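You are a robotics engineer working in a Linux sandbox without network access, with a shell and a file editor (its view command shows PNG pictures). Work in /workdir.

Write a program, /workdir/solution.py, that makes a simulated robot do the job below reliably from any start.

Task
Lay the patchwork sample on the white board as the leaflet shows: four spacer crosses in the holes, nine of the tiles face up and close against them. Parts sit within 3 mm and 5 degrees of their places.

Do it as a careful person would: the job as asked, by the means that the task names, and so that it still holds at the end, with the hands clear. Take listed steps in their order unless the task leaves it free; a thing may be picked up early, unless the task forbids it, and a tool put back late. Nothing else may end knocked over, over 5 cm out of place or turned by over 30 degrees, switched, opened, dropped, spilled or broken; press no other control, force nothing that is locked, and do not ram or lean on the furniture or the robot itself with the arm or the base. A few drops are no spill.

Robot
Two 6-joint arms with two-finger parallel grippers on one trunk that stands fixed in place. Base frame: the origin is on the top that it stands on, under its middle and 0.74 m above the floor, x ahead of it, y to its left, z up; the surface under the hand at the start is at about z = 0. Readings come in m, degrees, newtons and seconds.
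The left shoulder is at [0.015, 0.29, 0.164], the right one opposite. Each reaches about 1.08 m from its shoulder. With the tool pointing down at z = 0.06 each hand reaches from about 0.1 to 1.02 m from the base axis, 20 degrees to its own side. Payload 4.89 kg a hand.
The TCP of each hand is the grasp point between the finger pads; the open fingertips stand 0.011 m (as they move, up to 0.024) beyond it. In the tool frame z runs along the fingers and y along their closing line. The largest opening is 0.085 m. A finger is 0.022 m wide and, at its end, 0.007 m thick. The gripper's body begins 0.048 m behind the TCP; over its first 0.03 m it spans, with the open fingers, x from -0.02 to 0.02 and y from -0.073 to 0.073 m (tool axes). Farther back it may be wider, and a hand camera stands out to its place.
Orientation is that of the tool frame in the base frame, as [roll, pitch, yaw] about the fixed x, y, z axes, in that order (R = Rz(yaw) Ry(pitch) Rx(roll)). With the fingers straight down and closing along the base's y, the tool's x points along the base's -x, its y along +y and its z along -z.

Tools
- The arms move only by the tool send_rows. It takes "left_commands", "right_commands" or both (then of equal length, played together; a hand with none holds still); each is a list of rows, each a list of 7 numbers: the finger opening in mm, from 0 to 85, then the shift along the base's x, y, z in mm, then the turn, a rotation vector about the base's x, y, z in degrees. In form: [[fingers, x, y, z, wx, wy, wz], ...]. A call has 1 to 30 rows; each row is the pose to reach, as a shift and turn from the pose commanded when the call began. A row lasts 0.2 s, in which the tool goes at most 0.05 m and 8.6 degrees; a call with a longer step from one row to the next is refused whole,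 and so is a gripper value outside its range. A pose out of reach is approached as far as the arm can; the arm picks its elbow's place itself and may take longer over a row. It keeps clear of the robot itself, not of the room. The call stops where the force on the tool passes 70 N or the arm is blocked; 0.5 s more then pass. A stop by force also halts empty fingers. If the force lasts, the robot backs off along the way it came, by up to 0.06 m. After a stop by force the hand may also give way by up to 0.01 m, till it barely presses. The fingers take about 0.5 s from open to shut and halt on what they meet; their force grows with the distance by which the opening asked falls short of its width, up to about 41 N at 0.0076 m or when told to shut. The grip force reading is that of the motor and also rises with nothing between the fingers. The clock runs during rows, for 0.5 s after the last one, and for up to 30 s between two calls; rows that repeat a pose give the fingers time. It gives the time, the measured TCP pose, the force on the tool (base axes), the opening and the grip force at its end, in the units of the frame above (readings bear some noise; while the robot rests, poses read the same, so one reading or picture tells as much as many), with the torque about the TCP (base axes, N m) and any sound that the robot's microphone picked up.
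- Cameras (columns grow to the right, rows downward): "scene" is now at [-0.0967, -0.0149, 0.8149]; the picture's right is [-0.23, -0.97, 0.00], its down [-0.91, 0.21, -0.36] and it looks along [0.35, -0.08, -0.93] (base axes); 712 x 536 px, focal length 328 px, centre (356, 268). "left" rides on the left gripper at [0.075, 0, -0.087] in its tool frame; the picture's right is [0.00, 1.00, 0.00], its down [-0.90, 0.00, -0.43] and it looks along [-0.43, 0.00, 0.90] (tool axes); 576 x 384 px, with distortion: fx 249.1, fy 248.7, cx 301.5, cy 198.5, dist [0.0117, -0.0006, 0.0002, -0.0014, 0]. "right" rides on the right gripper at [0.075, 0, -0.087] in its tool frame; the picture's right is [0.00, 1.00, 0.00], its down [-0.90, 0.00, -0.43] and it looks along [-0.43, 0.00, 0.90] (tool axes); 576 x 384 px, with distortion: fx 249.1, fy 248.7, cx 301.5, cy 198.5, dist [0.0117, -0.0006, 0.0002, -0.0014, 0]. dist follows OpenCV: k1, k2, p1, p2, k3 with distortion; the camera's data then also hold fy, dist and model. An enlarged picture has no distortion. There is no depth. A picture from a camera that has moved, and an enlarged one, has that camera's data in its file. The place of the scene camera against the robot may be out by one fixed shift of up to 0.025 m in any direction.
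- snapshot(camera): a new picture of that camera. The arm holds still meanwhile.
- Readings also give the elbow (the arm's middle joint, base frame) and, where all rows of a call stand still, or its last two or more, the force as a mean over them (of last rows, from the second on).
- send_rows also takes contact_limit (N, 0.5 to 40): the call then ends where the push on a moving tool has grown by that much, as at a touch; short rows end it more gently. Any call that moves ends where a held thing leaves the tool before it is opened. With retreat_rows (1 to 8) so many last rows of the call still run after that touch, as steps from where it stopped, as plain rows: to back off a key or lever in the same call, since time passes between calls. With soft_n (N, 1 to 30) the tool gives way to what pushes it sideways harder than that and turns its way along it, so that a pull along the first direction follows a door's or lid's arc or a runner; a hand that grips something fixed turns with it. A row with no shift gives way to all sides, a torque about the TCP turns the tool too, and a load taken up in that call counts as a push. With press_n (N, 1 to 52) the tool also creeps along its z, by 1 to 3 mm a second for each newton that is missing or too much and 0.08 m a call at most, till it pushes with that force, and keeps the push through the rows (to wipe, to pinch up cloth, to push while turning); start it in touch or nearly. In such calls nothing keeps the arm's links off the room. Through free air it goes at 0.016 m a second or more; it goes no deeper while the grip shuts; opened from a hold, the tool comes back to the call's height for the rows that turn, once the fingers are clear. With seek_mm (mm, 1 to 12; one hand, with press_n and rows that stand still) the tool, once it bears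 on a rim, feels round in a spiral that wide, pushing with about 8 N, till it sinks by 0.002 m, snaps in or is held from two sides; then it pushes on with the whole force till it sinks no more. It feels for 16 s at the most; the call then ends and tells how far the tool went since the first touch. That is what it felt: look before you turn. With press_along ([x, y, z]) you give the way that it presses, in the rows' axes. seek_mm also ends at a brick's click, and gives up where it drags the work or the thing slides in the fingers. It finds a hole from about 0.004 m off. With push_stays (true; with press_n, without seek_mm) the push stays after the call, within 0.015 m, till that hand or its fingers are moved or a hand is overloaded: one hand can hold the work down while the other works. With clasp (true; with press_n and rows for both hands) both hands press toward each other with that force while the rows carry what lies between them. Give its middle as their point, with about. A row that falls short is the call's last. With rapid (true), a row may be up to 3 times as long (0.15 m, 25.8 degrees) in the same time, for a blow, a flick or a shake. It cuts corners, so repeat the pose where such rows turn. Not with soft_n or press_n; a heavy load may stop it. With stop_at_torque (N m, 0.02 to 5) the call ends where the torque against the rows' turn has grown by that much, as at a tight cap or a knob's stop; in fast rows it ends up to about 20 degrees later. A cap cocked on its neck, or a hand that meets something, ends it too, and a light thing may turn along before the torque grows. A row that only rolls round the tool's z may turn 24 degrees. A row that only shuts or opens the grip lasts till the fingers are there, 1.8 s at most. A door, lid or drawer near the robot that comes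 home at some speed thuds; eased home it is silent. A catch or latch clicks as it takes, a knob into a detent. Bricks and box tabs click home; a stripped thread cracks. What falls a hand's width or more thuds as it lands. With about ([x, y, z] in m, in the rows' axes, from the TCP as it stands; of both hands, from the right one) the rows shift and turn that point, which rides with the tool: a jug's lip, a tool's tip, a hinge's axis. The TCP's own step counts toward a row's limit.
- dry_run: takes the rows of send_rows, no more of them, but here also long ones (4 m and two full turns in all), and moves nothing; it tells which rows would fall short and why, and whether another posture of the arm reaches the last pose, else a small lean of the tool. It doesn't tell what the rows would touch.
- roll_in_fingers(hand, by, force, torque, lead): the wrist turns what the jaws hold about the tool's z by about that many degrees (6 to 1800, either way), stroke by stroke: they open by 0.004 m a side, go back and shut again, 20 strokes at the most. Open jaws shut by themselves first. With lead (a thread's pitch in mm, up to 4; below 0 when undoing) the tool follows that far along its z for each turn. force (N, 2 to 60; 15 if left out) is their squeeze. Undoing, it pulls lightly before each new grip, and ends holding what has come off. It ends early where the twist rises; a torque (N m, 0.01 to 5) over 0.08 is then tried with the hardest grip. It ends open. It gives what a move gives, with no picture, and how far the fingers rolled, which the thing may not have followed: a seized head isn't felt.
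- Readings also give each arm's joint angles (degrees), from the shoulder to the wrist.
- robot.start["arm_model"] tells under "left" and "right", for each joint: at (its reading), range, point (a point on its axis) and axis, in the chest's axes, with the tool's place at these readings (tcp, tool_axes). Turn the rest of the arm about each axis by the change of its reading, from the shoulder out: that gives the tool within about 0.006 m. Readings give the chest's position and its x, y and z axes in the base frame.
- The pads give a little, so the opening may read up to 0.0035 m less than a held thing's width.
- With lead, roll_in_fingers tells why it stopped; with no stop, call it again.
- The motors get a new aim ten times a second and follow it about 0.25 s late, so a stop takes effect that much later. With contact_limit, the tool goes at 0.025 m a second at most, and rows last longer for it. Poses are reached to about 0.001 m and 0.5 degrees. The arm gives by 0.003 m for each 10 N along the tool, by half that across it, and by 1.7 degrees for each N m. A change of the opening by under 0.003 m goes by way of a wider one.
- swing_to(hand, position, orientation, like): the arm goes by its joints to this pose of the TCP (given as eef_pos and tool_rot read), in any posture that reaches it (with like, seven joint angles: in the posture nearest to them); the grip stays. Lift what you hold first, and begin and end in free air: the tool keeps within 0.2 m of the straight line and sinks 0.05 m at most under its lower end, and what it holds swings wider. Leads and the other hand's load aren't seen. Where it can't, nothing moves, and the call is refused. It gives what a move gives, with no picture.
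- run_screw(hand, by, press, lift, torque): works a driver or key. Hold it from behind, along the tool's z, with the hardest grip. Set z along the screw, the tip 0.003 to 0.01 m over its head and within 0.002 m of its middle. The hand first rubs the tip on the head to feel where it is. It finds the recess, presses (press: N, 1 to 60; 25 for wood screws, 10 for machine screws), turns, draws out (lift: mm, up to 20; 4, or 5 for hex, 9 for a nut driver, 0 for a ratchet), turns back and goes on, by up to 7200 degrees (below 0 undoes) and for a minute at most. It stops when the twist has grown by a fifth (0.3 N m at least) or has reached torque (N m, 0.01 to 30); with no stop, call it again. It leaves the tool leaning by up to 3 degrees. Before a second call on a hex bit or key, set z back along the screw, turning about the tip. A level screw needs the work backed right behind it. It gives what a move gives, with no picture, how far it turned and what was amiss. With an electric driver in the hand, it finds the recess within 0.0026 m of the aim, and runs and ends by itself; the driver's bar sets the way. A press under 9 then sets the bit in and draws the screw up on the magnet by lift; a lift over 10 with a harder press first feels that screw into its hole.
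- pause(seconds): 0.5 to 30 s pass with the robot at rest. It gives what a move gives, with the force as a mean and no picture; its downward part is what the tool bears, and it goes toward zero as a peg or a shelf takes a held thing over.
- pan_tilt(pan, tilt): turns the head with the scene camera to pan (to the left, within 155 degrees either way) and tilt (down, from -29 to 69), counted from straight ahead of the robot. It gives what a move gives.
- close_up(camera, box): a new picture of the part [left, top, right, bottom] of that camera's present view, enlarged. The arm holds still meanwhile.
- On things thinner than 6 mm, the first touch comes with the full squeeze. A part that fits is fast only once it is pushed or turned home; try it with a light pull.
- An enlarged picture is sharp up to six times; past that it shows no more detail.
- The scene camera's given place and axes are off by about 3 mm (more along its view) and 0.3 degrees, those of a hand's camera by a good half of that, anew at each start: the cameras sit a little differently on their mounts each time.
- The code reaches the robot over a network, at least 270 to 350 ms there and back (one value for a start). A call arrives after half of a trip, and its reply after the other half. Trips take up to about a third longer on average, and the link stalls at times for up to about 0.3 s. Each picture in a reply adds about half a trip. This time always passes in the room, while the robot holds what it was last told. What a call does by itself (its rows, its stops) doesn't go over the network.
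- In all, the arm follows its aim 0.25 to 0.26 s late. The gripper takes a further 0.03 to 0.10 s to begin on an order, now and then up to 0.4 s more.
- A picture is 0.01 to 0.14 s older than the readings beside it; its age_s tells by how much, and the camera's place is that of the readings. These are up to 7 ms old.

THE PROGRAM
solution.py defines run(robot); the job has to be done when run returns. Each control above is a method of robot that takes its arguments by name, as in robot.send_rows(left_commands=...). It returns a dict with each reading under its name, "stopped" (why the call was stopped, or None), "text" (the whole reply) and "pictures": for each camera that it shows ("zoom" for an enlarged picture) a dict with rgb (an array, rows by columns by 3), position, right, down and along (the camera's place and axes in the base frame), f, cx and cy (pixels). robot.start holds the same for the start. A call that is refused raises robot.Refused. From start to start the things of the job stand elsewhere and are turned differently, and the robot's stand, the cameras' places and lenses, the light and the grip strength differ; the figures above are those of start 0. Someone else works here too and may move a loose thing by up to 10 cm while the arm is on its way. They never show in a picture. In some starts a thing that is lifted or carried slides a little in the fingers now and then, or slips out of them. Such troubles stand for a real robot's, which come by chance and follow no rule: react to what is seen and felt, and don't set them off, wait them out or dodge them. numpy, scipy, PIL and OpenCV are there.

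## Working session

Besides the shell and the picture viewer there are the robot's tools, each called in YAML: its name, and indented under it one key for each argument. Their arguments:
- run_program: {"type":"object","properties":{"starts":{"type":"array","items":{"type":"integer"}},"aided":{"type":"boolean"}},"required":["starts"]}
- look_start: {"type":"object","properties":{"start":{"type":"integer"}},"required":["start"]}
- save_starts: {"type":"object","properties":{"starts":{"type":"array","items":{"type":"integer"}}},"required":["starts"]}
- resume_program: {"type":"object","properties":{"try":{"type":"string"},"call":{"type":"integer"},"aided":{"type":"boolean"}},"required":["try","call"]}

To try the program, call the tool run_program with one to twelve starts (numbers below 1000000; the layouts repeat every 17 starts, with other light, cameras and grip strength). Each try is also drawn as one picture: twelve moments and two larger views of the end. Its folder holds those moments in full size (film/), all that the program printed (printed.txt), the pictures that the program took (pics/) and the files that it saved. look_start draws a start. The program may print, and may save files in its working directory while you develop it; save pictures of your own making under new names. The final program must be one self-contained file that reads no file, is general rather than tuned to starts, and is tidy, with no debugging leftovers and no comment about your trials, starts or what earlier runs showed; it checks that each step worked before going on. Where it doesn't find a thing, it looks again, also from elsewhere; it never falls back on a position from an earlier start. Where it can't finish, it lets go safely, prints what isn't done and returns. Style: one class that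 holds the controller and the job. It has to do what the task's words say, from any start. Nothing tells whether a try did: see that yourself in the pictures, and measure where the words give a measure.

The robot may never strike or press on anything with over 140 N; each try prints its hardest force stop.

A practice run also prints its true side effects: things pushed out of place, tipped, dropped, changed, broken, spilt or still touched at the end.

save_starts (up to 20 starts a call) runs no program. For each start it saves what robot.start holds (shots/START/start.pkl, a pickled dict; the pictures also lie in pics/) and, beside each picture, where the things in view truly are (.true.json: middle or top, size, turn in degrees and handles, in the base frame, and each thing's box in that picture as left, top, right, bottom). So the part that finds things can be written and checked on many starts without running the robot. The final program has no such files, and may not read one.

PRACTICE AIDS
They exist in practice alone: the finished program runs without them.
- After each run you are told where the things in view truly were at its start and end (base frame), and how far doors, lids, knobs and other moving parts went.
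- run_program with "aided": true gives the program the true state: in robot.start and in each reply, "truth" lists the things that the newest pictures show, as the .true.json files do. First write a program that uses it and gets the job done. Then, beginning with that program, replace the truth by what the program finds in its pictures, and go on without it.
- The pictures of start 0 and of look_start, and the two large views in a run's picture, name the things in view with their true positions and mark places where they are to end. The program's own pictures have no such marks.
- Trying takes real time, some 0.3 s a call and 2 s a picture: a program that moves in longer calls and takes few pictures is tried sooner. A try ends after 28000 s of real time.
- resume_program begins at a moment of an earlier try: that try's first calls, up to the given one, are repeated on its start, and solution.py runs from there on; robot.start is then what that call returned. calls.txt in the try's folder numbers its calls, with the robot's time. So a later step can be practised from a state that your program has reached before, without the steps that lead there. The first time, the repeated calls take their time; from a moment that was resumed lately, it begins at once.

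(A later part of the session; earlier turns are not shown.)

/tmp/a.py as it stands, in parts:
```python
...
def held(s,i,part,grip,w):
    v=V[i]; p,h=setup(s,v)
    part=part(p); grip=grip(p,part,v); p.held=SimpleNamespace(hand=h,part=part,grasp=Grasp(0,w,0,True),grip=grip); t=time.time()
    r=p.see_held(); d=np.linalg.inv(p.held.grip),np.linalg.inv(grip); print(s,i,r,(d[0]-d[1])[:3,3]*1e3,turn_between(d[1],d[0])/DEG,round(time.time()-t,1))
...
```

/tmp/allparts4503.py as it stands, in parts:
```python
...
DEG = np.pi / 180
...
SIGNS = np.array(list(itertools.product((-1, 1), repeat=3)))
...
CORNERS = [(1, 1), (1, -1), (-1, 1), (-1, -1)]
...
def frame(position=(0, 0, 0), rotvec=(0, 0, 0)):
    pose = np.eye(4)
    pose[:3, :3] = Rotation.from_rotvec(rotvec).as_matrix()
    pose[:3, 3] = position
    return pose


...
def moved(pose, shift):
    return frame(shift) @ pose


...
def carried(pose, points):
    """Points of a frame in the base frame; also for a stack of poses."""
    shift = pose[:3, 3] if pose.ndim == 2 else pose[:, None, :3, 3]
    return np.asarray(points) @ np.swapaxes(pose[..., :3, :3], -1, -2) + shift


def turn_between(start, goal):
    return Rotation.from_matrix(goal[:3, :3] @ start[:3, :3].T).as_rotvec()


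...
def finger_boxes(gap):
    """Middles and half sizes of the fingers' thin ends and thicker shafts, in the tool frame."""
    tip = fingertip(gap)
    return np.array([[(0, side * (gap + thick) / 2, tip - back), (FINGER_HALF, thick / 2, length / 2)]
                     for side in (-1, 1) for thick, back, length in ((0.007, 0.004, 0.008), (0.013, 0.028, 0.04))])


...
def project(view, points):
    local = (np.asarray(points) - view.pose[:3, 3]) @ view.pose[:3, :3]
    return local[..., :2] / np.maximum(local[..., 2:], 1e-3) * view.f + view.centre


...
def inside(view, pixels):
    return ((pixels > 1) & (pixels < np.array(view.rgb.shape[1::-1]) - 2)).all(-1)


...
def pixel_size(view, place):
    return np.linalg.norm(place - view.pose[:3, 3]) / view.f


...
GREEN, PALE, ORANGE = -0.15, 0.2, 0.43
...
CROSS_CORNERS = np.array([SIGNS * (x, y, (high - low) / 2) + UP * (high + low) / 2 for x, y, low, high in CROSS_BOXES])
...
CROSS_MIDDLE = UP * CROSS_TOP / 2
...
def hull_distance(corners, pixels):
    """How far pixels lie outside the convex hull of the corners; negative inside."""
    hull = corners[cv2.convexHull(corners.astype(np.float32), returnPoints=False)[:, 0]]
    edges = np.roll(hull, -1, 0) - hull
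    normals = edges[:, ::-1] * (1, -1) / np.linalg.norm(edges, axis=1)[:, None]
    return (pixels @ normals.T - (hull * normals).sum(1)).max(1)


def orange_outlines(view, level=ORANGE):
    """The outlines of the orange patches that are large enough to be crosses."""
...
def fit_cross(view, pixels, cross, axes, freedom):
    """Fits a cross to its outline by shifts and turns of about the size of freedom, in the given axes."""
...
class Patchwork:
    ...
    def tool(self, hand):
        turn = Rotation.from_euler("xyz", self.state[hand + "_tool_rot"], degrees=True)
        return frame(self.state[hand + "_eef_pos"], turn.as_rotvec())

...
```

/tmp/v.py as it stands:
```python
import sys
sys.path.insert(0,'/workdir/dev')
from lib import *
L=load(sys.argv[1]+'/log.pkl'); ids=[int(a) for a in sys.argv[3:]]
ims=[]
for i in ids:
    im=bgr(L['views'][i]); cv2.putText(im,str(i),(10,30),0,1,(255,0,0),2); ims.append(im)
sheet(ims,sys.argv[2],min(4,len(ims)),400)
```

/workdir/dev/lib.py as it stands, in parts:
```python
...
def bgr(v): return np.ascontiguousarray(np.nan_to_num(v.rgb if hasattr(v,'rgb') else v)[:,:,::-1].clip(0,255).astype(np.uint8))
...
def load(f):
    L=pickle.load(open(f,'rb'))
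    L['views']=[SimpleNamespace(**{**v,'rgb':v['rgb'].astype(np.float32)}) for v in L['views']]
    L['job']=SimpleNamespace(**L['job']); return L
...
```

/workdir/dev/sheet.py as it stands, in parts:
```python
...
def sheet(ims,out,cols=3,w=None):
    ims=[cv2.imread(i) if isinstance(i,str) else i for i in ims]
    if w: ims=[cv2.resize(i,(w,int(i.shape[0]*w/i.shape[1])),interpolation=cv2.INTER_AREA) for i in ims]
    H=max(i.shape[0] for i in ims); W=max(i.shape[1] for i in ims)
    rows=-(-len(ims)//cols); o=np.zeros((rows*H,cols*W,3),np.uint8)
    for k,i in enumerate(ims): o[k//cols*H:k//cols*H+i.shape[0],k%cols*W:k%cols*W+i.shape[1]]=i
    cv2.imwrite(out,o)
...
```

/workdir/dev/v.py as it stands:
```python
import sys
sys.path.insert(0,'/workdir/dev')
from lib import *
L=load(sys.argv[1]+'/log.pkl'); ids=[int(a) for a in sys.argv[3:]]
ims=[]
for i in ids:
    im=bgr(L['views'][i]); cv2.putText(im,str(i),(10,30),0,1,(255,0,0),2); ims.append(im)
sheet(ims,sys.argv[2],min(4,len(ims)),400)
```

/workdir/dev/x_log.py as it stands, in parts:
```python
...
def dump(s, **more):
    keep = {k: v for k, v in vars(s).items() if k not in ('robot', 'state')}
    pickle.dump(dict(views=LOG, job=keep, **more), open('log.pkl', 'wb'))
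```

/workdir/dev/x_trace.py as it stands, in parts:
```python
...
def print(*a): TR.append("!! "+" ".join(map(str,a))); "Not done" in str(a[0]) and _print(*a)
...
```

View /tmp/a.png

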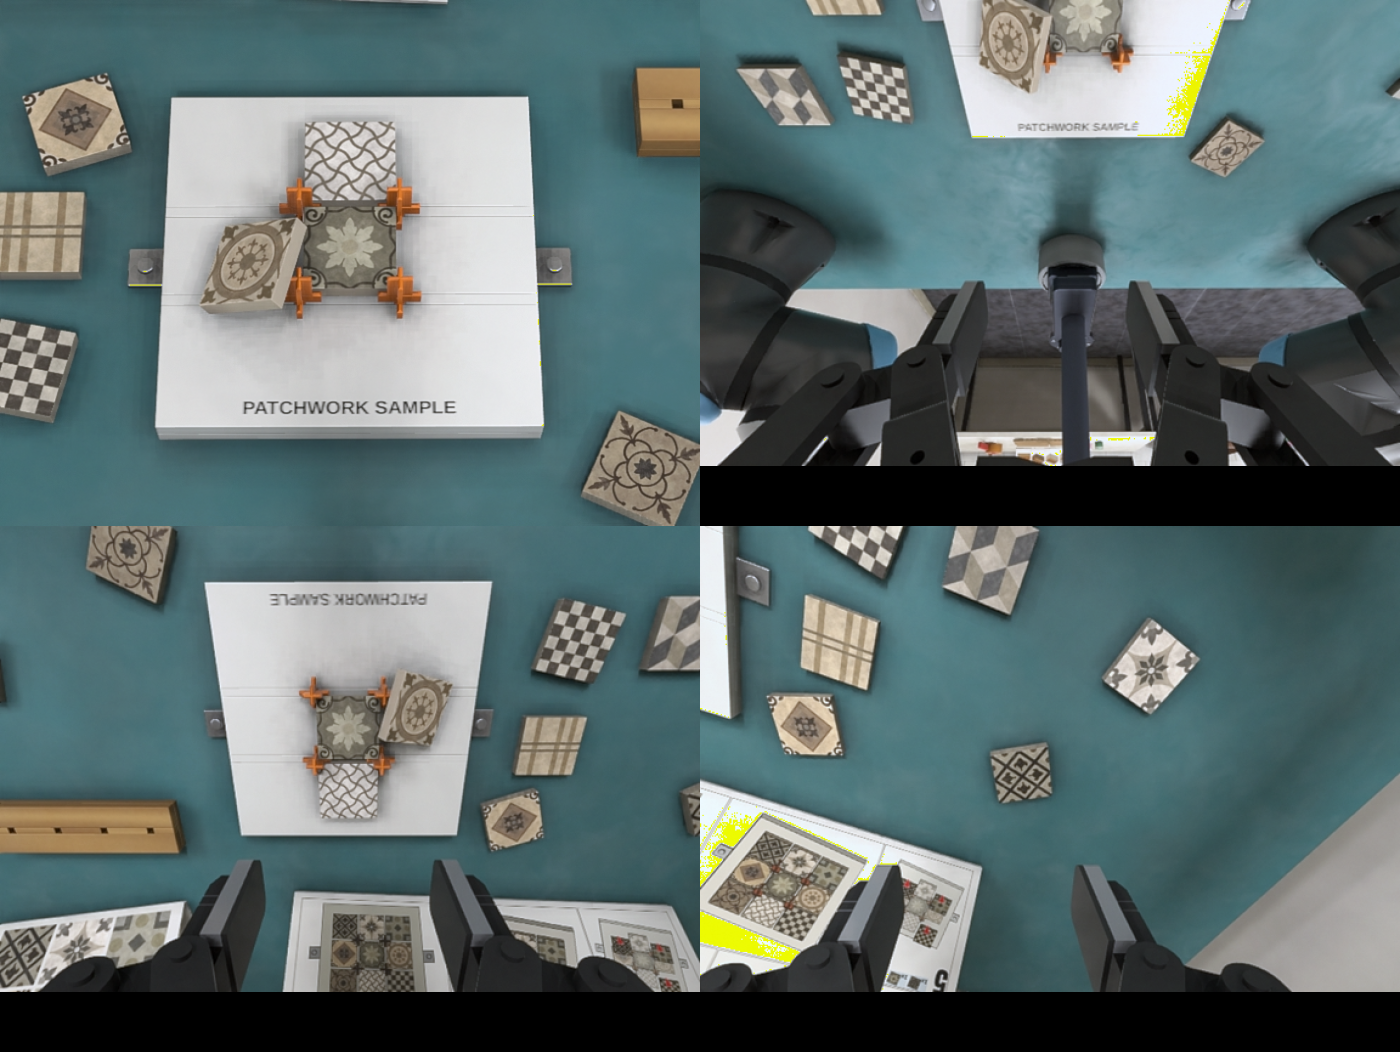

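```bash
cd /workdir; awk '{t=$1+0} (t<795 && t>0) || /!!/' runs/015_start25/trace.txt | grep -v 'settle\|held v' | cut -c1-250 | sed -n 1,62p
```

```text
 109.8 #52 calibrate board [319.9, -100.1] 0.06 gains [[0.97, 0.98, 1.06], [0.95, 0.98, 1.07], [0.96, 0.98, 1.06]]
 115.4 #60 survey tiles 9 crosses [([342.4, -345.5, 17.5], (0.0)), ([369.0, -248.9, 17.5], (0.0)), ([452.0, -464.9, 17.5], (0.0)), ([480.4, -401.6, 9.2], (78.7))] misfits [] cpu 12.2
 115.4 #60 plan cross at [342.4, -345.5, -0.0] right park 55 lean 0.0 w 12 open 32 free 14.4 cost 1.4 goal [-28.0, -28.0, -9.0] cpu 1.8
 115.4 #60 plan cross at [369.0, -248.9, -0.0] right park 55 lean 0.0 w 12 open 32 free 18.4 cost 1.5 goal [-28.0, -28.0, -9.0] cpu 2.6
 115.4 #60 plan cross at [452.0, -464.9, -0.0] right park 55 lean 0.0 w 12 open 32 free 6.0 cost 2.0 goal [-28.0, -28.0, -9.0] cpu 1.7
 115.4 #60 plan cross at [463.2, -401.8, 12.6] right park 55 lean 0.0 w 19 open 39 free 3.0 cost 13.6 goal [-86.7, -80.8, 12.6] cpu 2.8
 115.4 #60 plan cross at [342.4, -345.5, -0.0] right park 55 lean 0.0 w 12 open 32 free 14.4 cost 1.4 goal [-28.0, -28.0, -9.0] cpu 1.7
 151.1 #64 see v24 cross [342.3, -345.8, 0.0] tilt 0.0 change [-0.1, -0.4, 0.0] [0.0, 0.0, 0.1]
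 192.0 #85 lower True off [0.2, 0.5, -0.3] [0.1, -0.1, -0.1]
 197.9 #89 see v27 cross [292.0, -127.6, 9.0] tilt 0.0 change [0.0, 0.5, 0.0] [0.0, 0.0, -0.1]
 197.9 #89 plan cross at [369.0, -248.9, -0.0] right park 55 lean 0.0 w 12 open 32 free 18.4 cost 0.8 goal [28.0, -28.0, -9.0] cpu 2.0
 197.9 #89 plan cross at [452.0, -464.9, -0.0] right park 55 lean 0.0 w 12 open 32 free 8.4 cost 0.9 goal [28.0, -28.0, -9.0] cpu 1.2
 197.9 #89 plan cross at [463.2, -401.8, 12.6] left park 55 lean 15.0 w 19 open 31 free 2.5 cost 16.6 goal [-80.8, 86.7, 12.6] cpu 1.9
 197.9 #89 plan cross at [369.0, -248.9, -0.0] right park 55 lean 0.0 w 12 open 32 free 18.4 cost 0.8 goal [28.0, -28.0, -9.0] cpu 1.8
 213.7 #93 see v28 cross [368.7, -249.1, 0.0] tilt 0.0 change [-0.2, -0.2, 0.0] [0.0, 0.0, -0.2]
!! INJECTED drop of cross at [28.2, -28.4, 25.5]
!! Trouble with the far left cross: the right hand was stopped on its way down: dropped.
 249.4 #116 survey tiles 9 crosses [([292.0, -127.6, 26.5], (0.0)), ([324.6, -100.1, 19.2], (78.7)), ([452.0, -464.9, 17.5], (0.0)), ([480.4, -401.6, 9.2], (78.7))] misfits [] cpu 13.3
 249.4 #116 plan cross at [338.2, -110.6, 22.6] right park 55 lean 42.0 w 12 open 32 free -3.3 cost 28.5 goal [28.0, 28.0, -9.0] cpu 2.7
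 249.4 #116 plan cross at [452.0, -464.9, -0.0] right park 55 lean 0.0 w 12 open 32 free 8.5 cost 1.5 goal [-28.0, 28.0, -9.0] cpu 1.3
 249.4 #116 plan cross at [463.2, -401.9, 12.6] left park 55 lean 15.0 w 19 open 31 free 2.4 cost 17.3 goal [-80.8, 86.7, 12.6] cpu 2.4
 249.4 #116 plan cross at [452.0, -464.9, -0.0] right park 55 lean 0.0 w 12 open 32 free 8.5 cost 1.5 goal [-28.0, 28.0, -9.0] cpu 1.5
 285.7 #121 see v38 cross [452.5, -466.6, -0.0] tilt 0.0 change [0.5, -1.7, 0.0] [0.0, 0.0, 0.8]
 332.6 #144 lower True off [-0.0, -0.1, -0.0] [-0.1, -0.1, 0.1]
 339.0 #148 see v41 cross [292.1, -72.2, 9.0] tilt 0.0 change [0.2, -0.1, -0.0] [0.0, 0.0, -0.1]
 339.0 #148 plan cross at [338.2, -110.6, 22.6] right park 55 lean 42.0 w 12 open 32 free -3.3 cost 27.8 goal [28.0, 28.0, -9.0] cpu 2.8
 339.0 #148 plan cross at [463.2, -401.9, 12.6] left park 55 lean 15.0 w 19 open 31 free 2.4 cost 16.7 goal [-80.8, 86.7, 12.6] cpu 2.1
 339.0 #148 plan cross at [463.2, -401.9, 12.6] left park 55 lean 15.0 w 19 open 31 free 2.4 cost 16.7 goal [-80.8, 86.7, 12.6] cpu 2.3
 366.6 #154 see v42 cross [464.2, -403.5, 12.6] tilt 78.7 change [1.0, -1.7, -0.0] [-0.0, -0.0, 0.4]
!! INJECTED drop of cross at [-72.7, 71.8, 59.3]
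!! Trouble with the far left cross: the left arm did not get through: dropped.
 402.2 #173 survey tiles 9 crosses [([292.0, -127.6, 26.5], (0.0)), ([292.1, -72.2, 26.5], (0.0)), ([260.4, -42.9, 19.2], (78.7)), ([324.6, -100.1, 19.2], (78.7))] misfits [] cpu 12.0
 402.2 #173 plan cross at [251.3, -28.4, 22.6] right park 55 lean 42.0 w 12 open 32 free -3.2 cost 28.4 goal [28.0, 28.0, -9.0] cpu 3.0
 402.2 #173 plan cross at [338.3, -110.5, 22.6] right park 55 lean 42.0 w 12 open 32 free -3.3 cost 28.5 goal [28.0, 28.0, -9.0] cpu 3.0
 402.2 #173 plan cross at [251.3, -28.4, 22.6] right park 55 lean 42.0 w 12 open 32 free -3.2 cost 28.4 goal [28.0, 28.0, -9.0] cpu 3.0
 435.8 #177 see v50 cross [247.3, -27.9, 30.6] tilt 78.7 change [-3.9, 0.5, 8.0] [-0.0, 0.0, 0.3]
 435.8 #177 plan cross at [247.3, -27.9, 30.6] right park 55 lean 0.0 w 19 open 39 free 9.6 cost 8.8 goal [-87.2, -64.1, 12.6] cpu 3.0
 447.9 #181 see v51 cross [247.6, -27.5, 30.6] tilt 78.7 change [0.3, 0.3, 0.0] [0.0, 0.0, -0.3]
 492.7 #204 lower True off [0.4, 0.2, -0.1] [-0.1, -0.2, -0.1]
 498.3 #208 see v52 cross [233.7, -164.5, 30.6] tilt 78.7 change [0.9, -0.3, -0.0] [-0.0, -0.0, 0.4]
 498.3 #208 plan cross at [233.7, -164.5, 30.6] right park 55 lean 54.0 w 12 open 32 free 6.2 cost 0.9 goal [28.0, -28.0, -9.0] cpu 1.4
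 508.9 #212 see v53 cross [233.8, -164.6, 30.6] tilt 78.7 change [0.2, -0.1, 0.0] [-0.0, 0.0, 0.2]
 532.4 #223 send NOT REACHED right {} stopped in row 6 (right hand): the held thing left the tool; the commanded pose is now the measured one off [-41.8, -50.5, -8.0] [42.2, 66.4, 5.0] force [-0.5, 0.3, -0.6]
!! Trouble with the far left cross: the right arm did not get through: stopped in row 6 (right hand): the held thing left the tool; the commanded pose is now the measured one.
 541.1 #233 survey tiles 9 crosses [([292.0, -127.6, 26.5], (0.0)), ([292.1, -72.2, 26.5], (0.0)), ([324.7, -100.1, 19.2], (78.7)), ([102.8, -28.2, 9.2], (78.7))] misfits [] cpu 10.5
 541.1 #233 plan cross at [338.3, -110.6, 22.6] right park 55 lean 42.0 w 12 open 32 free -3.3 cost 28.5 goal [28.0, 28.0, -9.0] cpu 2.8
 541.1 #233 plan cross at [90.0, -39.6, 12.6] right park 55 lean 30.0 w 35 open 55 free 9.0 cost 16.3 goal [-68.6, -88.8, 12.6] cpu 1.9
 541.1 #233 plan cross at [90.0, -39.6, 12.6] right park 55 lean 30.0 w 35 open 55 free 9.0 cost 16.3 goal [-68.6, -88.8, 12.6] cpu 2.3
 571.2 #237 see v62 cross [89.7, -39.0, 12.6] tilt 78.7 change [-0.2, 0.5, -0.0] [0.0, -0.0, -0.7]
 606.0 #254 lower True off [0.5, 0.7, 1.5] [-0.1, 0.2, -0.1]
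 612.0 #258 see v63 cross [253.7, -188.6, 30.6] tilt 78.7 change [2.3, 0.3, 0.0] [-0.0, 0.0, -1.3]
 612.0 #258 plan cross at [253.7, -188.6, 30.6] right park 55 lean 42.0 w 12 open 32 free 2.3 cost 2.0 goal [28.0, 28.0, -9.0] cpu 1.3
 623.5 #262 see v64 cross [253.7, -188.3, 30.6] tilt 78.7 change [0.0, 0.3, 0.0] [0.0, 0.0, -0.1]
 673.9 #288 lower True off [-0.2, 0.2, -0.1] [0.1, 0.2, -0.1]
 679.9 #292 see v67 cross [348.7, -72.6, 9.0] tilt 0.0 change [0.8, -0.6, 0.0] [0.0, 0.0, 0.1]
 679.9 #292 plan cross at [338.3, -110.6, 22.6] left park 55 lean 54.0 w 12 open 32 free -3.3 cost 28.6 goal [28.0, -28.0, -9.0] cpu 2.5
 679.9 #292 plan cross at [338.3, -110.6, 22.6] left park 55 lean 54.0 w 12 open 32 free -3.3 cost 28.6 goal [28.0, -28.0, -9.0] cpu 2.5
 705.6 #298 see v68 cross [333.7, -109.5, 30.6] tilt 78.7 change [-4.6, 1.1, 8.0] [-0.0, 0.0, -0.6]
 705.6 #298 plan cross at [333.7, -109.5, 30.6] left park 55 lean 54.0 w 12 open 32 free 5.0 cost 1.3 goal [28.0, -28.0, -9.0] cpu 1.1
 711.9 #301 see v69 cross [333.6, -109.6, 30.6] tilt 78.7 change [-0.0, -0.1, 0.0] [-0.0, -0.0, 0.1]
 769.8 #332 lower True off [0.4, 0.2, 0.1] [-0.1, -0.0, -0.1]
 775.5 #336 see v74 cross [388.6, -92.7, 28.0] tilt 16.2 change [40.6, 35.3, 19.0] [3.8, 15.7, -8.0]
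```

```bash
cd /workdir; python3 dev/v.py runs/015_start25 /tmp/a.png 67 68 69 70 71 72 73 74 76 77 78 79; awk '{t=$1+0} (t>705 && t<780)' runs/015_start25/trace.txt | cut -c1-250; cat runs/015_start25/printed.txt | tail -5
```

```text
 705.6 #298 see v68 cross [333.7, -109.5, 30.6] tilt 78.7 change [-4.6, 1.1, 8.0] [-0.0, 0.0, -0.6]
 705.6 #298 plan cross at [333.7, -109.5, 30.6] left park 55 lean 54.0 w 12 open 32 free 5.0 cost 1.3 goal [28.0, -28.0, -9.0] cpu 1.1
 711.9 #301 see v69 cross [333.6, -109.6, 30.6] tilt 78.7 change [-0.0, -0.1, 0.0] [-0.0, -0.0, 0.1]
 724.9 #306 settle [0.4, -0.1, 0.0] [-0.2, -0.0, 0.0]
 731.4 #310 held v70 [1.1, -0.6, -0.7] [-0.6, 3.3, 0.4] gap 0.0116 F [0.02, 0.02, -0.29]
 738.5 #313 held v71 [2.0, -0.1, -2.9] [-0.9, 4.7, -2.7] gap 0.0116 F [0.07, -0.15, -0.19]
 743.0 #316 held v72 [-1.5, -0.1, 2.6] [-4.4, -0.8, -3.4] gap 0.0116 F [0.27, 0.08, -0.02]
 747.2 #319 held v73 [0.3, 0.0, -0.6] [-1.2, -0.3, -1.1] gap 0.0116 F [0.09, -0.22, -0.01]
 754.3 #322 settle [-0.5, -0.3, -0.4] [-0.1, -0.1, 0.0]
 769.8 #332 lower True off [0.4, 0.2, 0.1] [-0.1, -0.0, -0.1]
 775.5 #336 see v74 cross [388.6, -92.7, 28.0] tilt 16.2 change [40.6, 35.3, 19.0] [3.8, 15.7, -8.0]
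 775.5 #336 plan cross at [388.6, -92.7, 28.0] left park 55 lean 16.2 w 12 open 32 free 29.2 cost 2.0 goal [28.0, -28.0, -9.0] cpu 1.1
Not done: the near left cross, the middle tile, the far tile, the left tile, the right tile, the near tile, the far left tile, the far right tile, the near left tile, the near right tile
```

View /tmp/a.png

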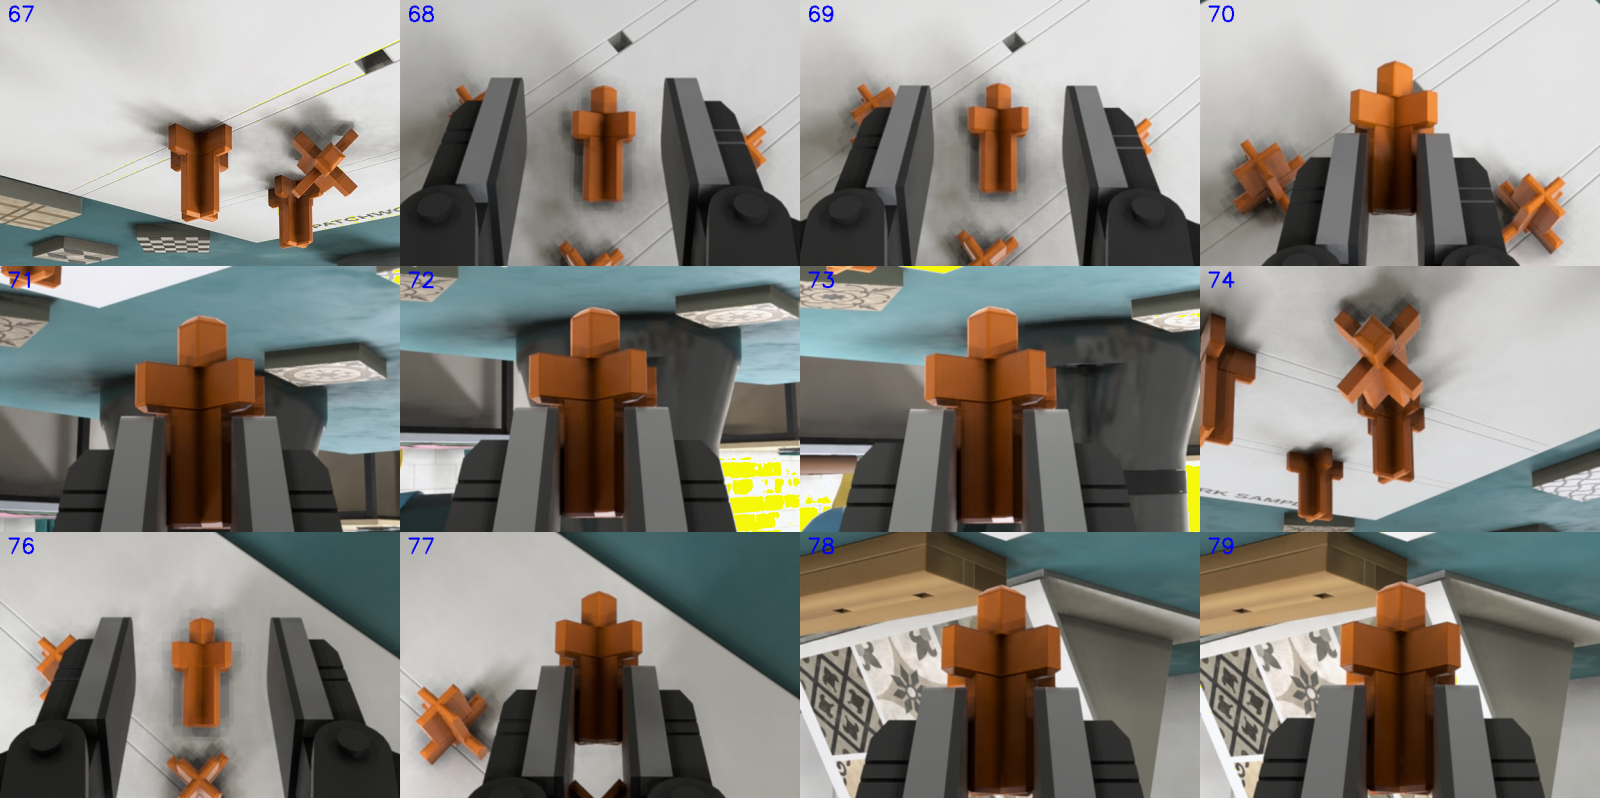

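```bash
cd /workdir; for f in runs/01[45]_*/trace.txt; do echo "== $f $(tail -1 $f | cut -c1-12)"; awk '/^ *[0-9]+\.[0-9] #/{t=$1} /^!!/ && !/INJECTED|dropped|Not done/{print "   ", t, substr($0,17,130)}' $f | uniq -f1 | head -9; done
```

```text
== runs/014_start0/trace.txt !! Not done:
    514.8 the left tile: the fingers are 40 mm apart and do not hold the left tile.
    526.5 the left tile: the left tile is not seen.
== runs/014_start1/trace.txt !! Not done:
    309.9 the near right cross: the fingers are 0 mm apart and do not hold the cross.
    394.5 the near right cross: the right hand was stopped on its way down: stopped in row 8 (right hand): the held thing left the tool; the
    449.6 the near right cross: there is no room for the fingers at the cross.
== runs/014_start11/trace.txt 1156.2 #586 
== runs/014_start12/trace.txt !! Not done:
    164.2 the far left cross: there is no room for the fingers at the cross.
== runs/014_start14/trace.txt 1276.5 #639 
    391.2 the middle tile: the middle tile does not sit in the fingers as expected.
== runs/014_start15/trace.txt 1148.1 #573 
== runs/014_start16/trace.txt 1221.1 #627 
    1096.5 the near right tile: the fingers are 40 mm apart and do not hold the near right tile.
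== runs/014_start2/trace.txt !! Not done:
    729.8 the far right tile: the far right tile is not seen.
== runs/014_start4/trace.txt 1108.5 #585 
== runs/014_start5/trace.txt 1248.8 #623 
    158.3 the far left cross: the cross does not sit in the fingers as expected.
    660.7 the right tile: the fingers are 40 mm apart and do not hold the right tile.
== runs/014_start8/trace.txt !! Not done:
    189.0 the far right cross: no hand gets at the cross.
== runs/014_start9/trace.txt 1242.0 #620 
== runs/015_start10/trace.txt 1296.8 #625 
    792.6 the far left tile: the fingers are 40 mm apart and do not hold the far left tile.
== runs/015_start13/trace.txt 1416.6 #707 
== runs/015_start17/trace.txt 1510.5 #724 
    227.5 the far left cross: the fingers are 0 mm apart and do not hold the cross.
== runs/015_start18/trace.txt !! Not done:
    508.0 the far left cross: the left arm did not get through: stopped in row 16 (left hand): the held thing left the tool; the commanded p
    739.0 the far left cross: the cross has slid too far in the fingers.
== runs/015_start19/trace.txt 1408.7 #674 
    222.1 the far left cross: the fingers are 0 mm apart and do not hold the cross.
    301.4 the far left cross: the cross has slid too far in the fingers.
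== runs/015_start20/trace.txt !! Not done:
    186.0 the far left cross: the cross has slid too far in the fingers.
    349.1 the far left cross: the cross does not sit in the fingers as expected.
    650.0 the far left cross: the cross has slid too far in the fingers.
    1079.3 the left tile: the left tile is not seen.
== runs/015_start25/trace.txt !! Not done:
    532.4 the far left cross: the right arm did not get through: stopped in row 6 (right hand): the held thing left the tool; the commanded 
    967.4 the middle tile: the left arm did not get through: stopped in row 16 (left hand): the held thing left the tool; the commanded pose
    1010.7 the near left cross: no hand gets at the cross.
    1112.5 the near left cross: there is no room for the fingers at the cross.
== runs/015_start26/trace.txt 1350.5 #666 
    376.9 the far left cross: the fingers are 0 mm apart and do not hold the cross.
    884.1 the far left tile: the left hand was stopped on its way up: stopped in row 7 (left hand): the held thing left the tool; the comman
    1040.3 the far right tile: the right arm did not get through: stopped in row 11 (right hand): the held thing left the tool; the commanded
    1131.1 the near left tile: the near left tile does not sit in the fingers as expected.
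== runs/015_start29/trace.txt !! Not done:
    771.7 the far left cross: the left arm did not get through: it fell short.
== runs/015_start32/trace.txt !! Not done:
    222.4 the far left cross: the right arm did not get through: stopped in row 7 (right hand): the held thing left the tool; the commanded 
    364.0 the far left cross: the fingers are 0 mm apart and do not hold the cross.
    438.1 the far left cross: the cross has slid too far in the fingers.
    607.6 the far left cross: the cross is not where it was.
    745.6 the far left cross: the cross does not sit in the fingers as expected.
== runs/015_start6/trace.txt 1182.5 #597 
== runs/015_start7/trace.txt 1578.2 #778 
    438.1 the far left cross: the left arm did not get through: stopped in row 8 (left hand): the held thing left the tool; the commanded po
    970.3 the near tile: the right arm did not get through: stopped in row 5 (right hand): the held thing left the tool; the commanded pose 
    1296.6 the near left tile: the near left tile is not where it was.
```

```bash
cd /workdir; cat > /tmp/h1.py <<'E'
import sys
sys.path.insert(0,'/workdir/dev')
from lib import *
out=[]
for d in sorted(glob.glob('runs/01[45]_*')):
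    L=load(d+'/log.pkl'); tr=open(d+'/trace.txt').read().splitlines()
    prev=None
    for i,v in enumerate(L['views']):
        if hasattr(v,'grip') and v.gap<0.02:
            first=not hasattr(L['views'][i-1],'grip')
            v.rgb=v.rgb.astype(np.uint8); v.run=d[5:]; v.i=i; v.first=first
            out.append(v)
pickle.dump(out,open('/tmp/held.pkl','wb'))
print(len(out))
E
python3 /tmp/h1.py; cat > /tmp/h2.py <<'E'
import sys
sys.path.insert(0,'/workdir/dev')
from lib import *
V=pickle.load(open('/tmp/held.pkl','rb'))
def pix(v,expected):
    out=[]
    for pixels in orange_outlines(v,PALE)+orange_outlines(v):
        pixels=pixels[inside(v,pixels)]
        for c,h in finger_boxes(v.gap):
            f=project(v,carried(v.tool,c+SIGNS*(h+0.0008))); pixels=pixels[hull_distance(f,pixels)>0]
        m=carried(expected,CROSS_MIDDLE)
        if len(pixels)>30 and np.linalg.norm(pixels.mean(0)-project(v,m))*pixel_size(v,m)<0.02: out.append(pixels)
    return out
ims=[]
for v in V:
    if not v.first: continue
    ang=np.arccos(-v.grip[2,2])/DEG
    if ang<40: continue
    v.rgb=v.rgb.astype(np.float32)
    e=v.tool@np.linalg.inv(v.grip); P=pix(v,e)
    if not P: continue
    r=[]
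    for fr in ((0.002,0.001,0.002,0.01,0.15,0.03),(0.0002,0.0005,0.0002,0.01,0.002,0.03)):
        p,err=min((fit_cross(v,px,e,v.tool,fr) for px in P),key=lambda f:f[1])
        a,b=np.linalg.inv(v.tool)@e,np.linalg.inv(v.tool)@p
        r.append(f"{np.round((carried(b,CROSS_MIDDLE)-carried(a,CROSS_MIDDLE))*1000,1)} {np.round(turn_between(a,b)/DEG,1)} {err*1000:.2f}")
    print(v.run,v.i,round(ang),*r,sep=' | ')
    if len(ims)<6:
        im=cv2.resize(bgr(v),None,fx=2,fy=2)
        for C in project(v,carried(e,CROSS_CORNERS)):
            cv2.polylines(im,[np.round((cv2.convexHull(C.astype(np.float32))*2+.5)*16).astype(np.int32)],True,(255,0,0),1,cv2.LINE_AA,4)
        for x,y in P[0]: cv2.circle(im,(int(x*2+1),int(y*2+1)),1,(0,255,0),-1)
        ims.append(im[100:700,300:900])
sheet(ims,'/tmp/a.png',3,520)
E
python3 /tmp/h2.py
```

```text
238/tmp/h2.py:17: RuntimeWarning: invalid value encountered in arccos
  ang=np.arccos(-v.grip[2,2])/DEG
Traceback (most recent call last):
  File "/tmp/h2.py", line 27, in <module>
    print(v.run,v.i,round(ang),*r,sep=' | ')
                    ~~~~~^^^^^
ValueError: cannot convert float NaN to integer
```

View /tmp/a.png

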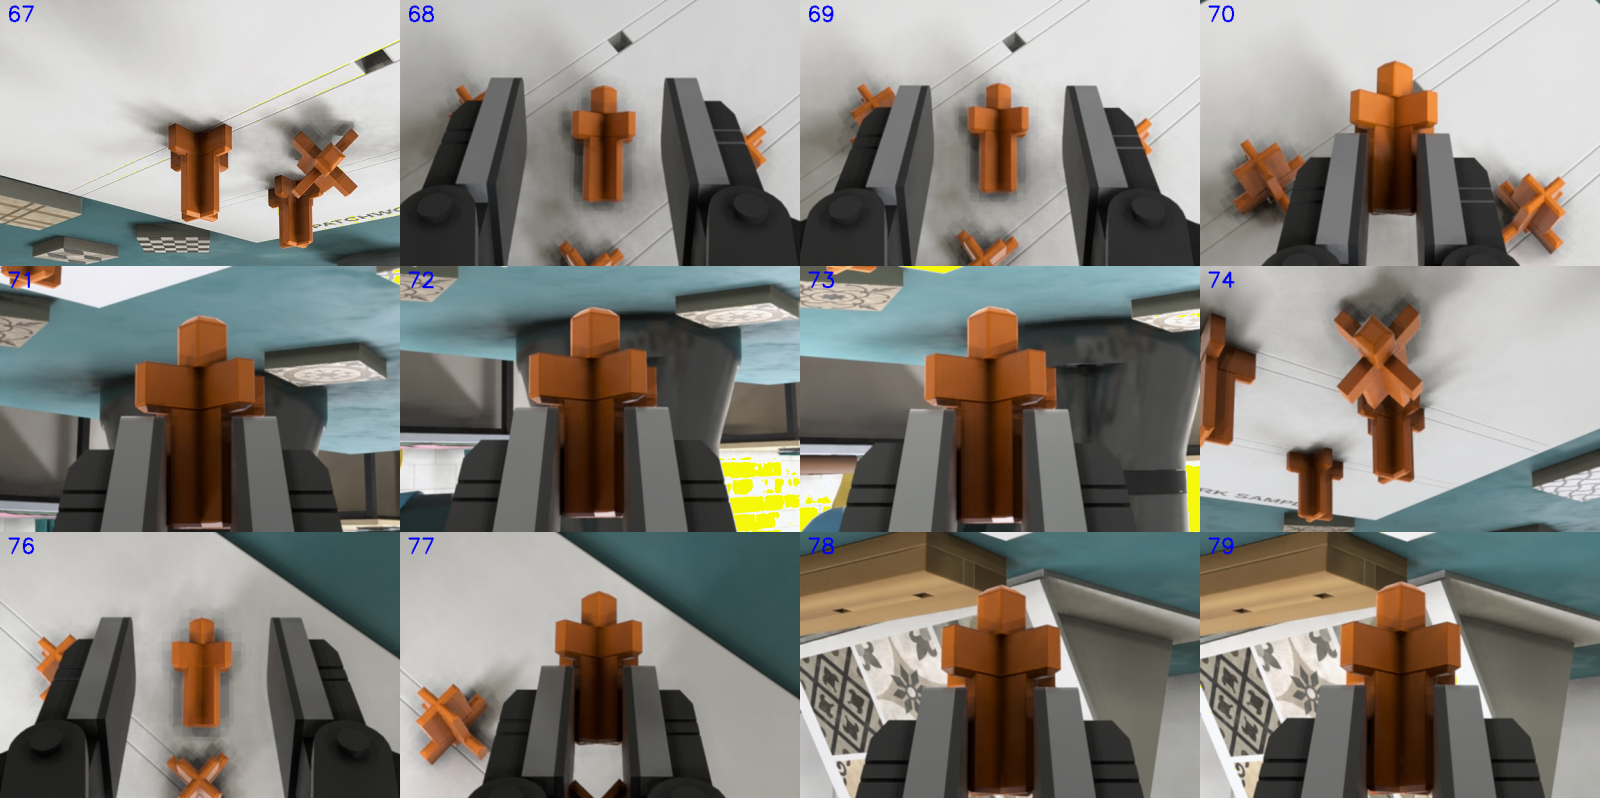

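```bash
cd /workdir; sed -i 's/np.arccos(-v.grip\[2,2\])/np.arccos(min(1,-v.grip[2,2]))/' /tmp/h2.py; python3 /tmp/h2.py
```

```text
014_start1 | 45 | 47 | [ 0.4 -0.2 -0.1] [-0.4  2.7  0.4] 0.09 | [ 0.2 -0.2  0.1] [-0.4  0.   0.4] 0.16
014_start15 | 25 | 101 | [-0.6 -0.5  1.2] [-0.   0.9 -0.5] 0.10 | [-0.  -0.5  0. ] [-0.   0.  -0.6] 0.13
014_start15 | 29 | 47 | [ 1.1 -0.5 -0.1] [ 0.4  1.  -0.9] 0.08 | [ 0.7 -0.5  0.4] [ 0.4  0.  -1. ] 0.09
014_start16 | 37 | 75 | [-0.3  0.1  0.1] [ 0.1  5.9 -0.9] 0.15 | [-0.1  0.1  0. ] [ 0.2  0.  -1. ] 0.24
014_start16 | 41 | 51 | [0.1 0.  0.6] [-0.1  1.8  2.3] 0.12 | [0.3 0.  0.2] [-0.2  0.   2.3] 0.15
014_start9 | 25 | 75 | [-0.3 -0.3  0. ] [0.1 6.5 0.5] 0.15 | [-0.2 -0.3 -0. ] [0.1 0.  0.4] 0.25
014_start9 | 29 | 51 | [ 0.3 -0.1 -0. ] [-0.1  2.4 -0.3] 0.12 | [ 0.2 -0.1  0.1] [ 0.1  0.  -0.2] 0.14
015_start13 | 60 | 47 | [ 1.4 -0.9 -1.4] [-0.   1.6  1.1] 4.17 | [ 0.4 -0.9  0.2] [0.  0.  1.2] 4.23
015_start13 | 70 | 47 | [0.6 0.4 0.4] [-0.6  2.5  0.6] 0.15 | [0.6 0.3 0.4] [-0.5  0.   0.8] 0.19
015_start13 | 77 | 47 | [ 0.9  0.1 -0.1] [-0.4  2.8 -0.2] 0.13 | [0.5 0.1 0.3] [-0.4  0.  -0.1] 0.18
015_start17 | 37 | 59 | [ 1.2  0.3 -0.7] [-0.3  4.2  0.2] 0.14 | [0.2 0.3 0.2] [-0.2  0.   0.2] 0.19
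015_start17 | 57 | 47 | [ 1.1 -0.1 -1.1] [-0.1  2.2  0.2] 0.09 | [ 0.2 -0.1  0.1] [-0.1  0.   0.1] 0.11
015_start18 | 57 | 59 | [ 2.  -0.7 -2.2] [ 0.6  5.1 -0.3] 3.82 | [ 0.2 -0.6  0.1] [ 0.7  0.  -0.8] 4.21
015_start18 | 74 | 47 | [ 0.6 -0.3 -0. ] [-0.2  2.8  0.5] 0.09 | [ 0.3 -0.2  0.2] [-0.2  0.   0.3] 0.17
015_start18 | 80 | 59 | [ 1.1 -0.4 -0.3] [ 0.3  4.8 -0.1] 0.16 | [ 0.3 -0.4  0.2] [ 0.2  0.  -0.2] 0.22
015_start18 | 92 | 59 | [ 0.9 -0.4 -0.4] [ 0.2  4.6 -0. ] 0.12 | [ 0.2 -0.3  0.1] [ 0.1  0.  -0.4] 0.21
015_start19 | 37 | 59 | [ 0.6 -0.4  0.6] [ 0.4  2.  -0. ] 0.17 | [ 0.5 -0.4  0.3] [ 0.3  0.  -0.2] 0.20
015_start19 | 48 | 47 | [ 0.9  0.7 -0.6] [-0.3  2.4 -0.2] 0.10 | [0.3 0.6 0.2] [-0.3  0.  -0. ] 0.14
015_start19 | 66 | 51 | [ 0.7 -0.2 -0. ] [ 0.   2.3 -0.7] 0.13 | [ 0.5 -0.2  0.3] [ 0.1  0.  -0.7] 0.14
015_start20 | 25 | 59 | [ 0.5 -1.7  0.3] [ 0.5  1.2 -2. ] 0.19 | [ 0.3 -1.6  0.2] [ 0.3 -0.  -2.5] 0.20
015_start20 | 36 | 59 | [ 1.1  0.2 -0.8] [-0.2  4.4 -0.2] 0.15 | [0.1 0.1 0.1] [-0.1  0.  -0. ] 0.21
015_start20 | 56 | 59 | [0.7 0.4 1.4] [ 0.4  1.4 -0.8] 0.22 | [0.8 0.5 0.5] [ 0.4 -0.  -0.8] 0.25
015_start20 | 60 | 59 | [ 0.9  0.4 -0.3] [-0.2  5.5 -0.2] 0.21 | [0.1 0.4 0.1] [-0.3  0.  -0.2] 0.28
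015_start20 | 71 | 59 | [ 0.8 -0.  -0.6] [0.1 4.8 0.2] 0.16 | [-0. -0.  0.] [0.1 0.  0.2] 0.21
015_start20 | 90 | 47 | [ 0.8 -0.3 -0.3] [ 0.7  2.4 -0.6] 0.12 | [ 0.4 -0.3  0.2] [ 0.7  0.  -0.8] 0.16
015_start25 | 54 | 47 | [ 1.4  0.5 -0.3] [0.6 2.5 0.3] 0.11 | [0.7 0.5 0.5] [0.6 0.  0.3] 0.15
015_start25 | 65 | 59 | [ 1.4 -0.5 -0.5] [ 0.4  4.6 -0.1] 0.20 | [ 0.4 -0.5  0.3] [ 0.5 -0.  -0.3] 0.23
015_start25 | 70 | 47 | [ 0.4 -0.8  0.1] [-0.6  3.3  0.3] 0.11 | [ 0.3 -0.8  0.2] [-0.5  0.  -0.2] 0.19
015_start25 | 77 | 47 | [ 1.  -0.4 -0. ] [-0.   3.6  0.1] 0.10 | [ 0.5 -0.3  0.4] [-0.   0.  -0.1] 0.21
015_start26 | 25 | 75 | [0.3 0.2 0.5] [-0.2  6.1 -0.1] 0.15 | [0.4 0.2 0.3] [-0.2  0.  -0.1] 0.23
015_start26 | 30 | 50 | [ 0.7 -0.3  0.6] [ 0.   2.4 -0.2] 0.13 | [ 0.7 -0.3  0.5] [ 0.   0.  -0.3] 0.16
015_start26 | 59 | 51 | [ 1.1 -0.4 -1.1] [-0.   1.7  1.7] 2.62 | [ 0.3 -0.4  0.1] [-0.   0.   1.4] 2.67
015_start29 | 27 | 50 | [0.3 0.1 0.4] [ 0.1  2.1 -1.9] 0.11 | [0.4 0.1 0.2] [ 0.1  0.  -2. ] 0.13
015_start29 | 47 | 51 | [0.7 0.2 0.2] [ 0.   6.7 -0.8] 0.13 | [0.6 0.2 0.4] [ 0.   0.  -0.8] 0.14
015_start29 | 63 | 59 | [ 1.2 -0.1 -0.6] [0.  4.6 0. ] 0.16 | [ 0.2 -0.1  0.2] [0.1 0.  0. ] 0.21
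015_start32 | 27 | 47 | [ 0.7 -0.1 -0.8] [ 0.   2.4 -0.3] 0.08 | [ 0.1 -0.1  0. ] [ 0.1  0.  -0.3] 0.12
015_start32 | 54 | 59 | [ 0.9  0.5 -0.6] [-0.4  2.   0.2] 0.16 | [0.2 0.5 0.1] [-0.3  0.   0.3] 0.17
015_start32 | 64 | 47 | [ 0.6 -0.1 -0.8] [0.  2.1 0.2] 0.09 | [ 0.1 -0.2  0. ] [0.  0.  0.3] 0.12
015_start6 | 49 | 60 | [ 1.   0.2 -0.2] [-0.2  5.3  0.6] 0.17 | [0.2 0.2 0.2] [-0.2  0.   0.4] 0.22
015_start6 | 53 | 48 | [0.8 0.7 0.1] [-0.7  2.3  0.1] 0.14 | [0.5 0.7 0.3] [-0.7  0.   0.1] 0.18
015_start7 | 48 | 63 | [ 0.1  0.1 -0.2] [-0.1  9.7  0.6] 0.20 | [0.1 0.1 0.2] [-0.1  0.   0.5] 0.24
015_start7 | 58 | 63 | [ 0.4  0.  -0.1] [ 0.  10.   0.7] 0.21 | [0.4 0.  0.3] [-0.   0.   0.7] 0.24
015_start7 | 62 | 51 | [-0.  -0.3  0.7] [ 0.1  2.3 -0.3] 0.13 | [ 0.3 -0.3  0.2] [ 0.   0.  -0.3] 0.17
015_start7 | 72 | 47 | [ 0.1 -0.4  1.7] [-0.3  3.2  2.6] 1.65 | [ 0.5 -0.5  0.3] [-0.3  0.   3.2] 1.64
```

View /tmp/a.png

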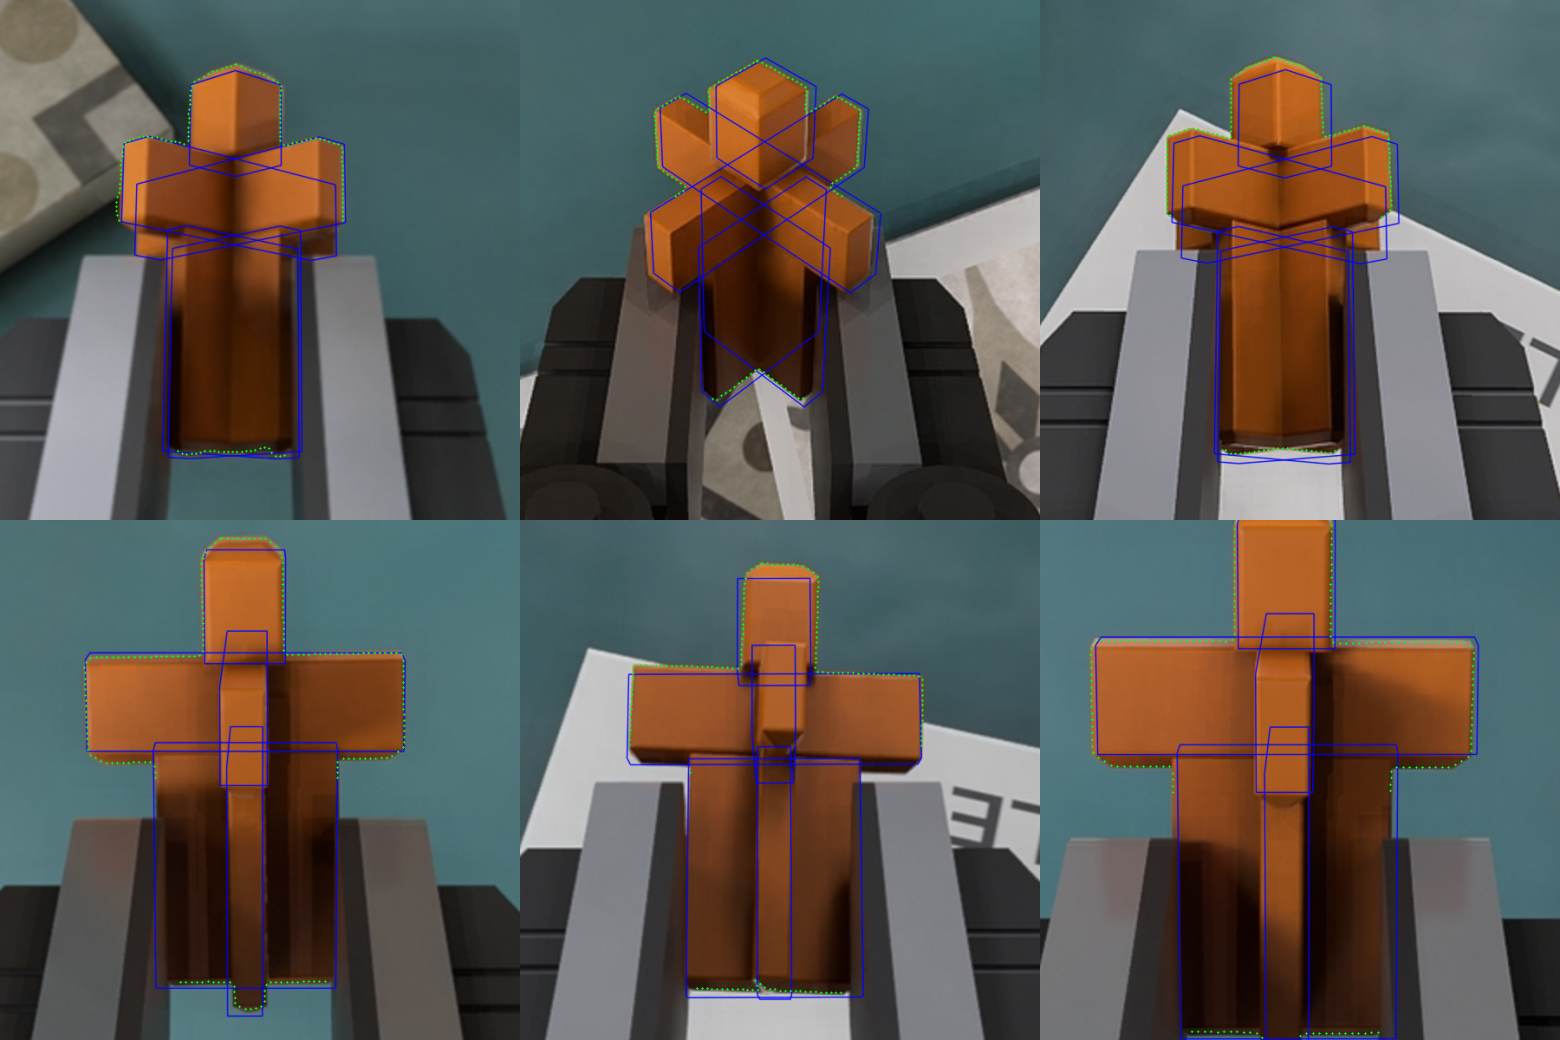

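```bash
cd /workdir; cat > /tmp/h3.py <<'E'
import sys
sys.path.insert(0,'/workdir/dev')
from lib import *
import scipy.sparse as sp
V=pickle.load(open('/tmp/held.pkl','rb'))
exec(open('/tmp/h2.py').read().split("V=pickle.load(open('/tmp/held.pkl','rb'))")[1].split('ims=[]')[0])
D=[]
for v in V:
    if not v.first: continue
    v.rgb=v.rgb.astype(np.float32)
    e=v.tool@np.linalg.inv(v.grip); P=pix(v,e)
    if not P: continue
    (p,err),px=min(((fit_cross(v,px,e,v.tool,(0.0005,0.0005,0.0005,0.01,0.002,0.03)),px) for px in P),key=lambda f:f[0][1])
    v.rgb=None
    if err<0.00026: D.append((v,e,px))
print(len(D))
names='tipHalf tipZ pegHalf chamferZ armZ0 armL armT armZ1 ridgeL ridgeT ridgeZ handL handT top'.split()
g0=np.array([1.8,0,3,1.5,9,12,1.65,15.5,10.5,0.5,17.3,6.9,1.3,34.7])
def shape(g):
    a,z0,b,z1,z2,L,t,z3,L2,t2,z4,h,s,T=g/1000
    R=[[(a,a,z0),(b,b,z1),(b,b,z2)],[(L,t,z2),(L,t,z3),(L2,t2,z4)],[(t,L,z2),(t,L,z3),(t2,L2,z4)],[(h,s,z3),(h,s,z4),(h,s,T)],[(s,h,z3),(s,h,z4),(s,h,T)]]
    return np.array([[(x*i,y*j,z) for x,y,z in r for i,j in CORNERS] for r in R])
fr=np.array([0.0006,0.0006,0.0006,0.01,0.01,0.03])
def one(C,d,x):
    v,e,px=d
    piv=moved(v.tool,carried(e,CROSS_MIDDLE)-v.tool[:3,3]); p=piv@frame(*(x[:6]*fr).reshape(2,3))@np.linalg.inv(piv)@e
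    dist=np.min([hull_distance(c,px) for c in project(v,carried(p,C))],0)*pixel_size(v,carried(p,CROSS_MIDDLE))
    return np.r_[np.arcsinh((dist-x[6]*0.0001)/0.0002)/2,x]
def res(x):
    C=shape(x[:14]); return np.concatenate([one(C,d,x[14+7*k:21+7*k]) for k,d in enumerate(D)]+[(x[:14]-g0)*0.5])
n=[len(d[2])+7 for d in D]; S=sp.lil_matrix((sum(n)+14,14+7*len(D))); S[:,:14]=1; o=0
for k,m in enumerate(n): S[o:o+m,14+7*k:21+7*k]=1; o+=m
f=least_squares(res,np.r_[g0,np.zeros(7*len(D))],jac_sparsity=S,max_nfev=30)
print(dict(zip(names,f.x[:14].round(2).tolist())),f.cost)
X=f.x[14:].reshape(-1,7); print(X.mean(0)*np.r_[fr[:3]*1000,fr[3:]/DEG,0.1],X.std(0)*np.r_[fr[:3]*1000,fr[3:]/DEG,0.1])
E
time OMP_NUM_THREADS=1 python3 /tmp/h3.py
```

```text
113
{'tipHalf': 1.72, 'tipZ': -0.1, 'pegHalf': 2.93, 'chamferZ': 1.08, 'armZ0': 8.88, 'armL': 11.93, 'armT': 1.53, 'armZ1': 15.72, 'ridgeL': 10.86, 'ridgeT': 0.39, 'ridgeZ': 16.72, 'handL': 6.51, 'handT': 0.74, 'top': 34.44} 245.3842255706496
[-0.044  -0.0266 -0.0379  0.0389 -0.0288 -0.0536  0.0009] [0.2449 0.336  0.2006 0.3475 0.1762 0.4879 0.051 ]
real	0m30.309s
user	0m29.655s
sys	0m0.305s
```

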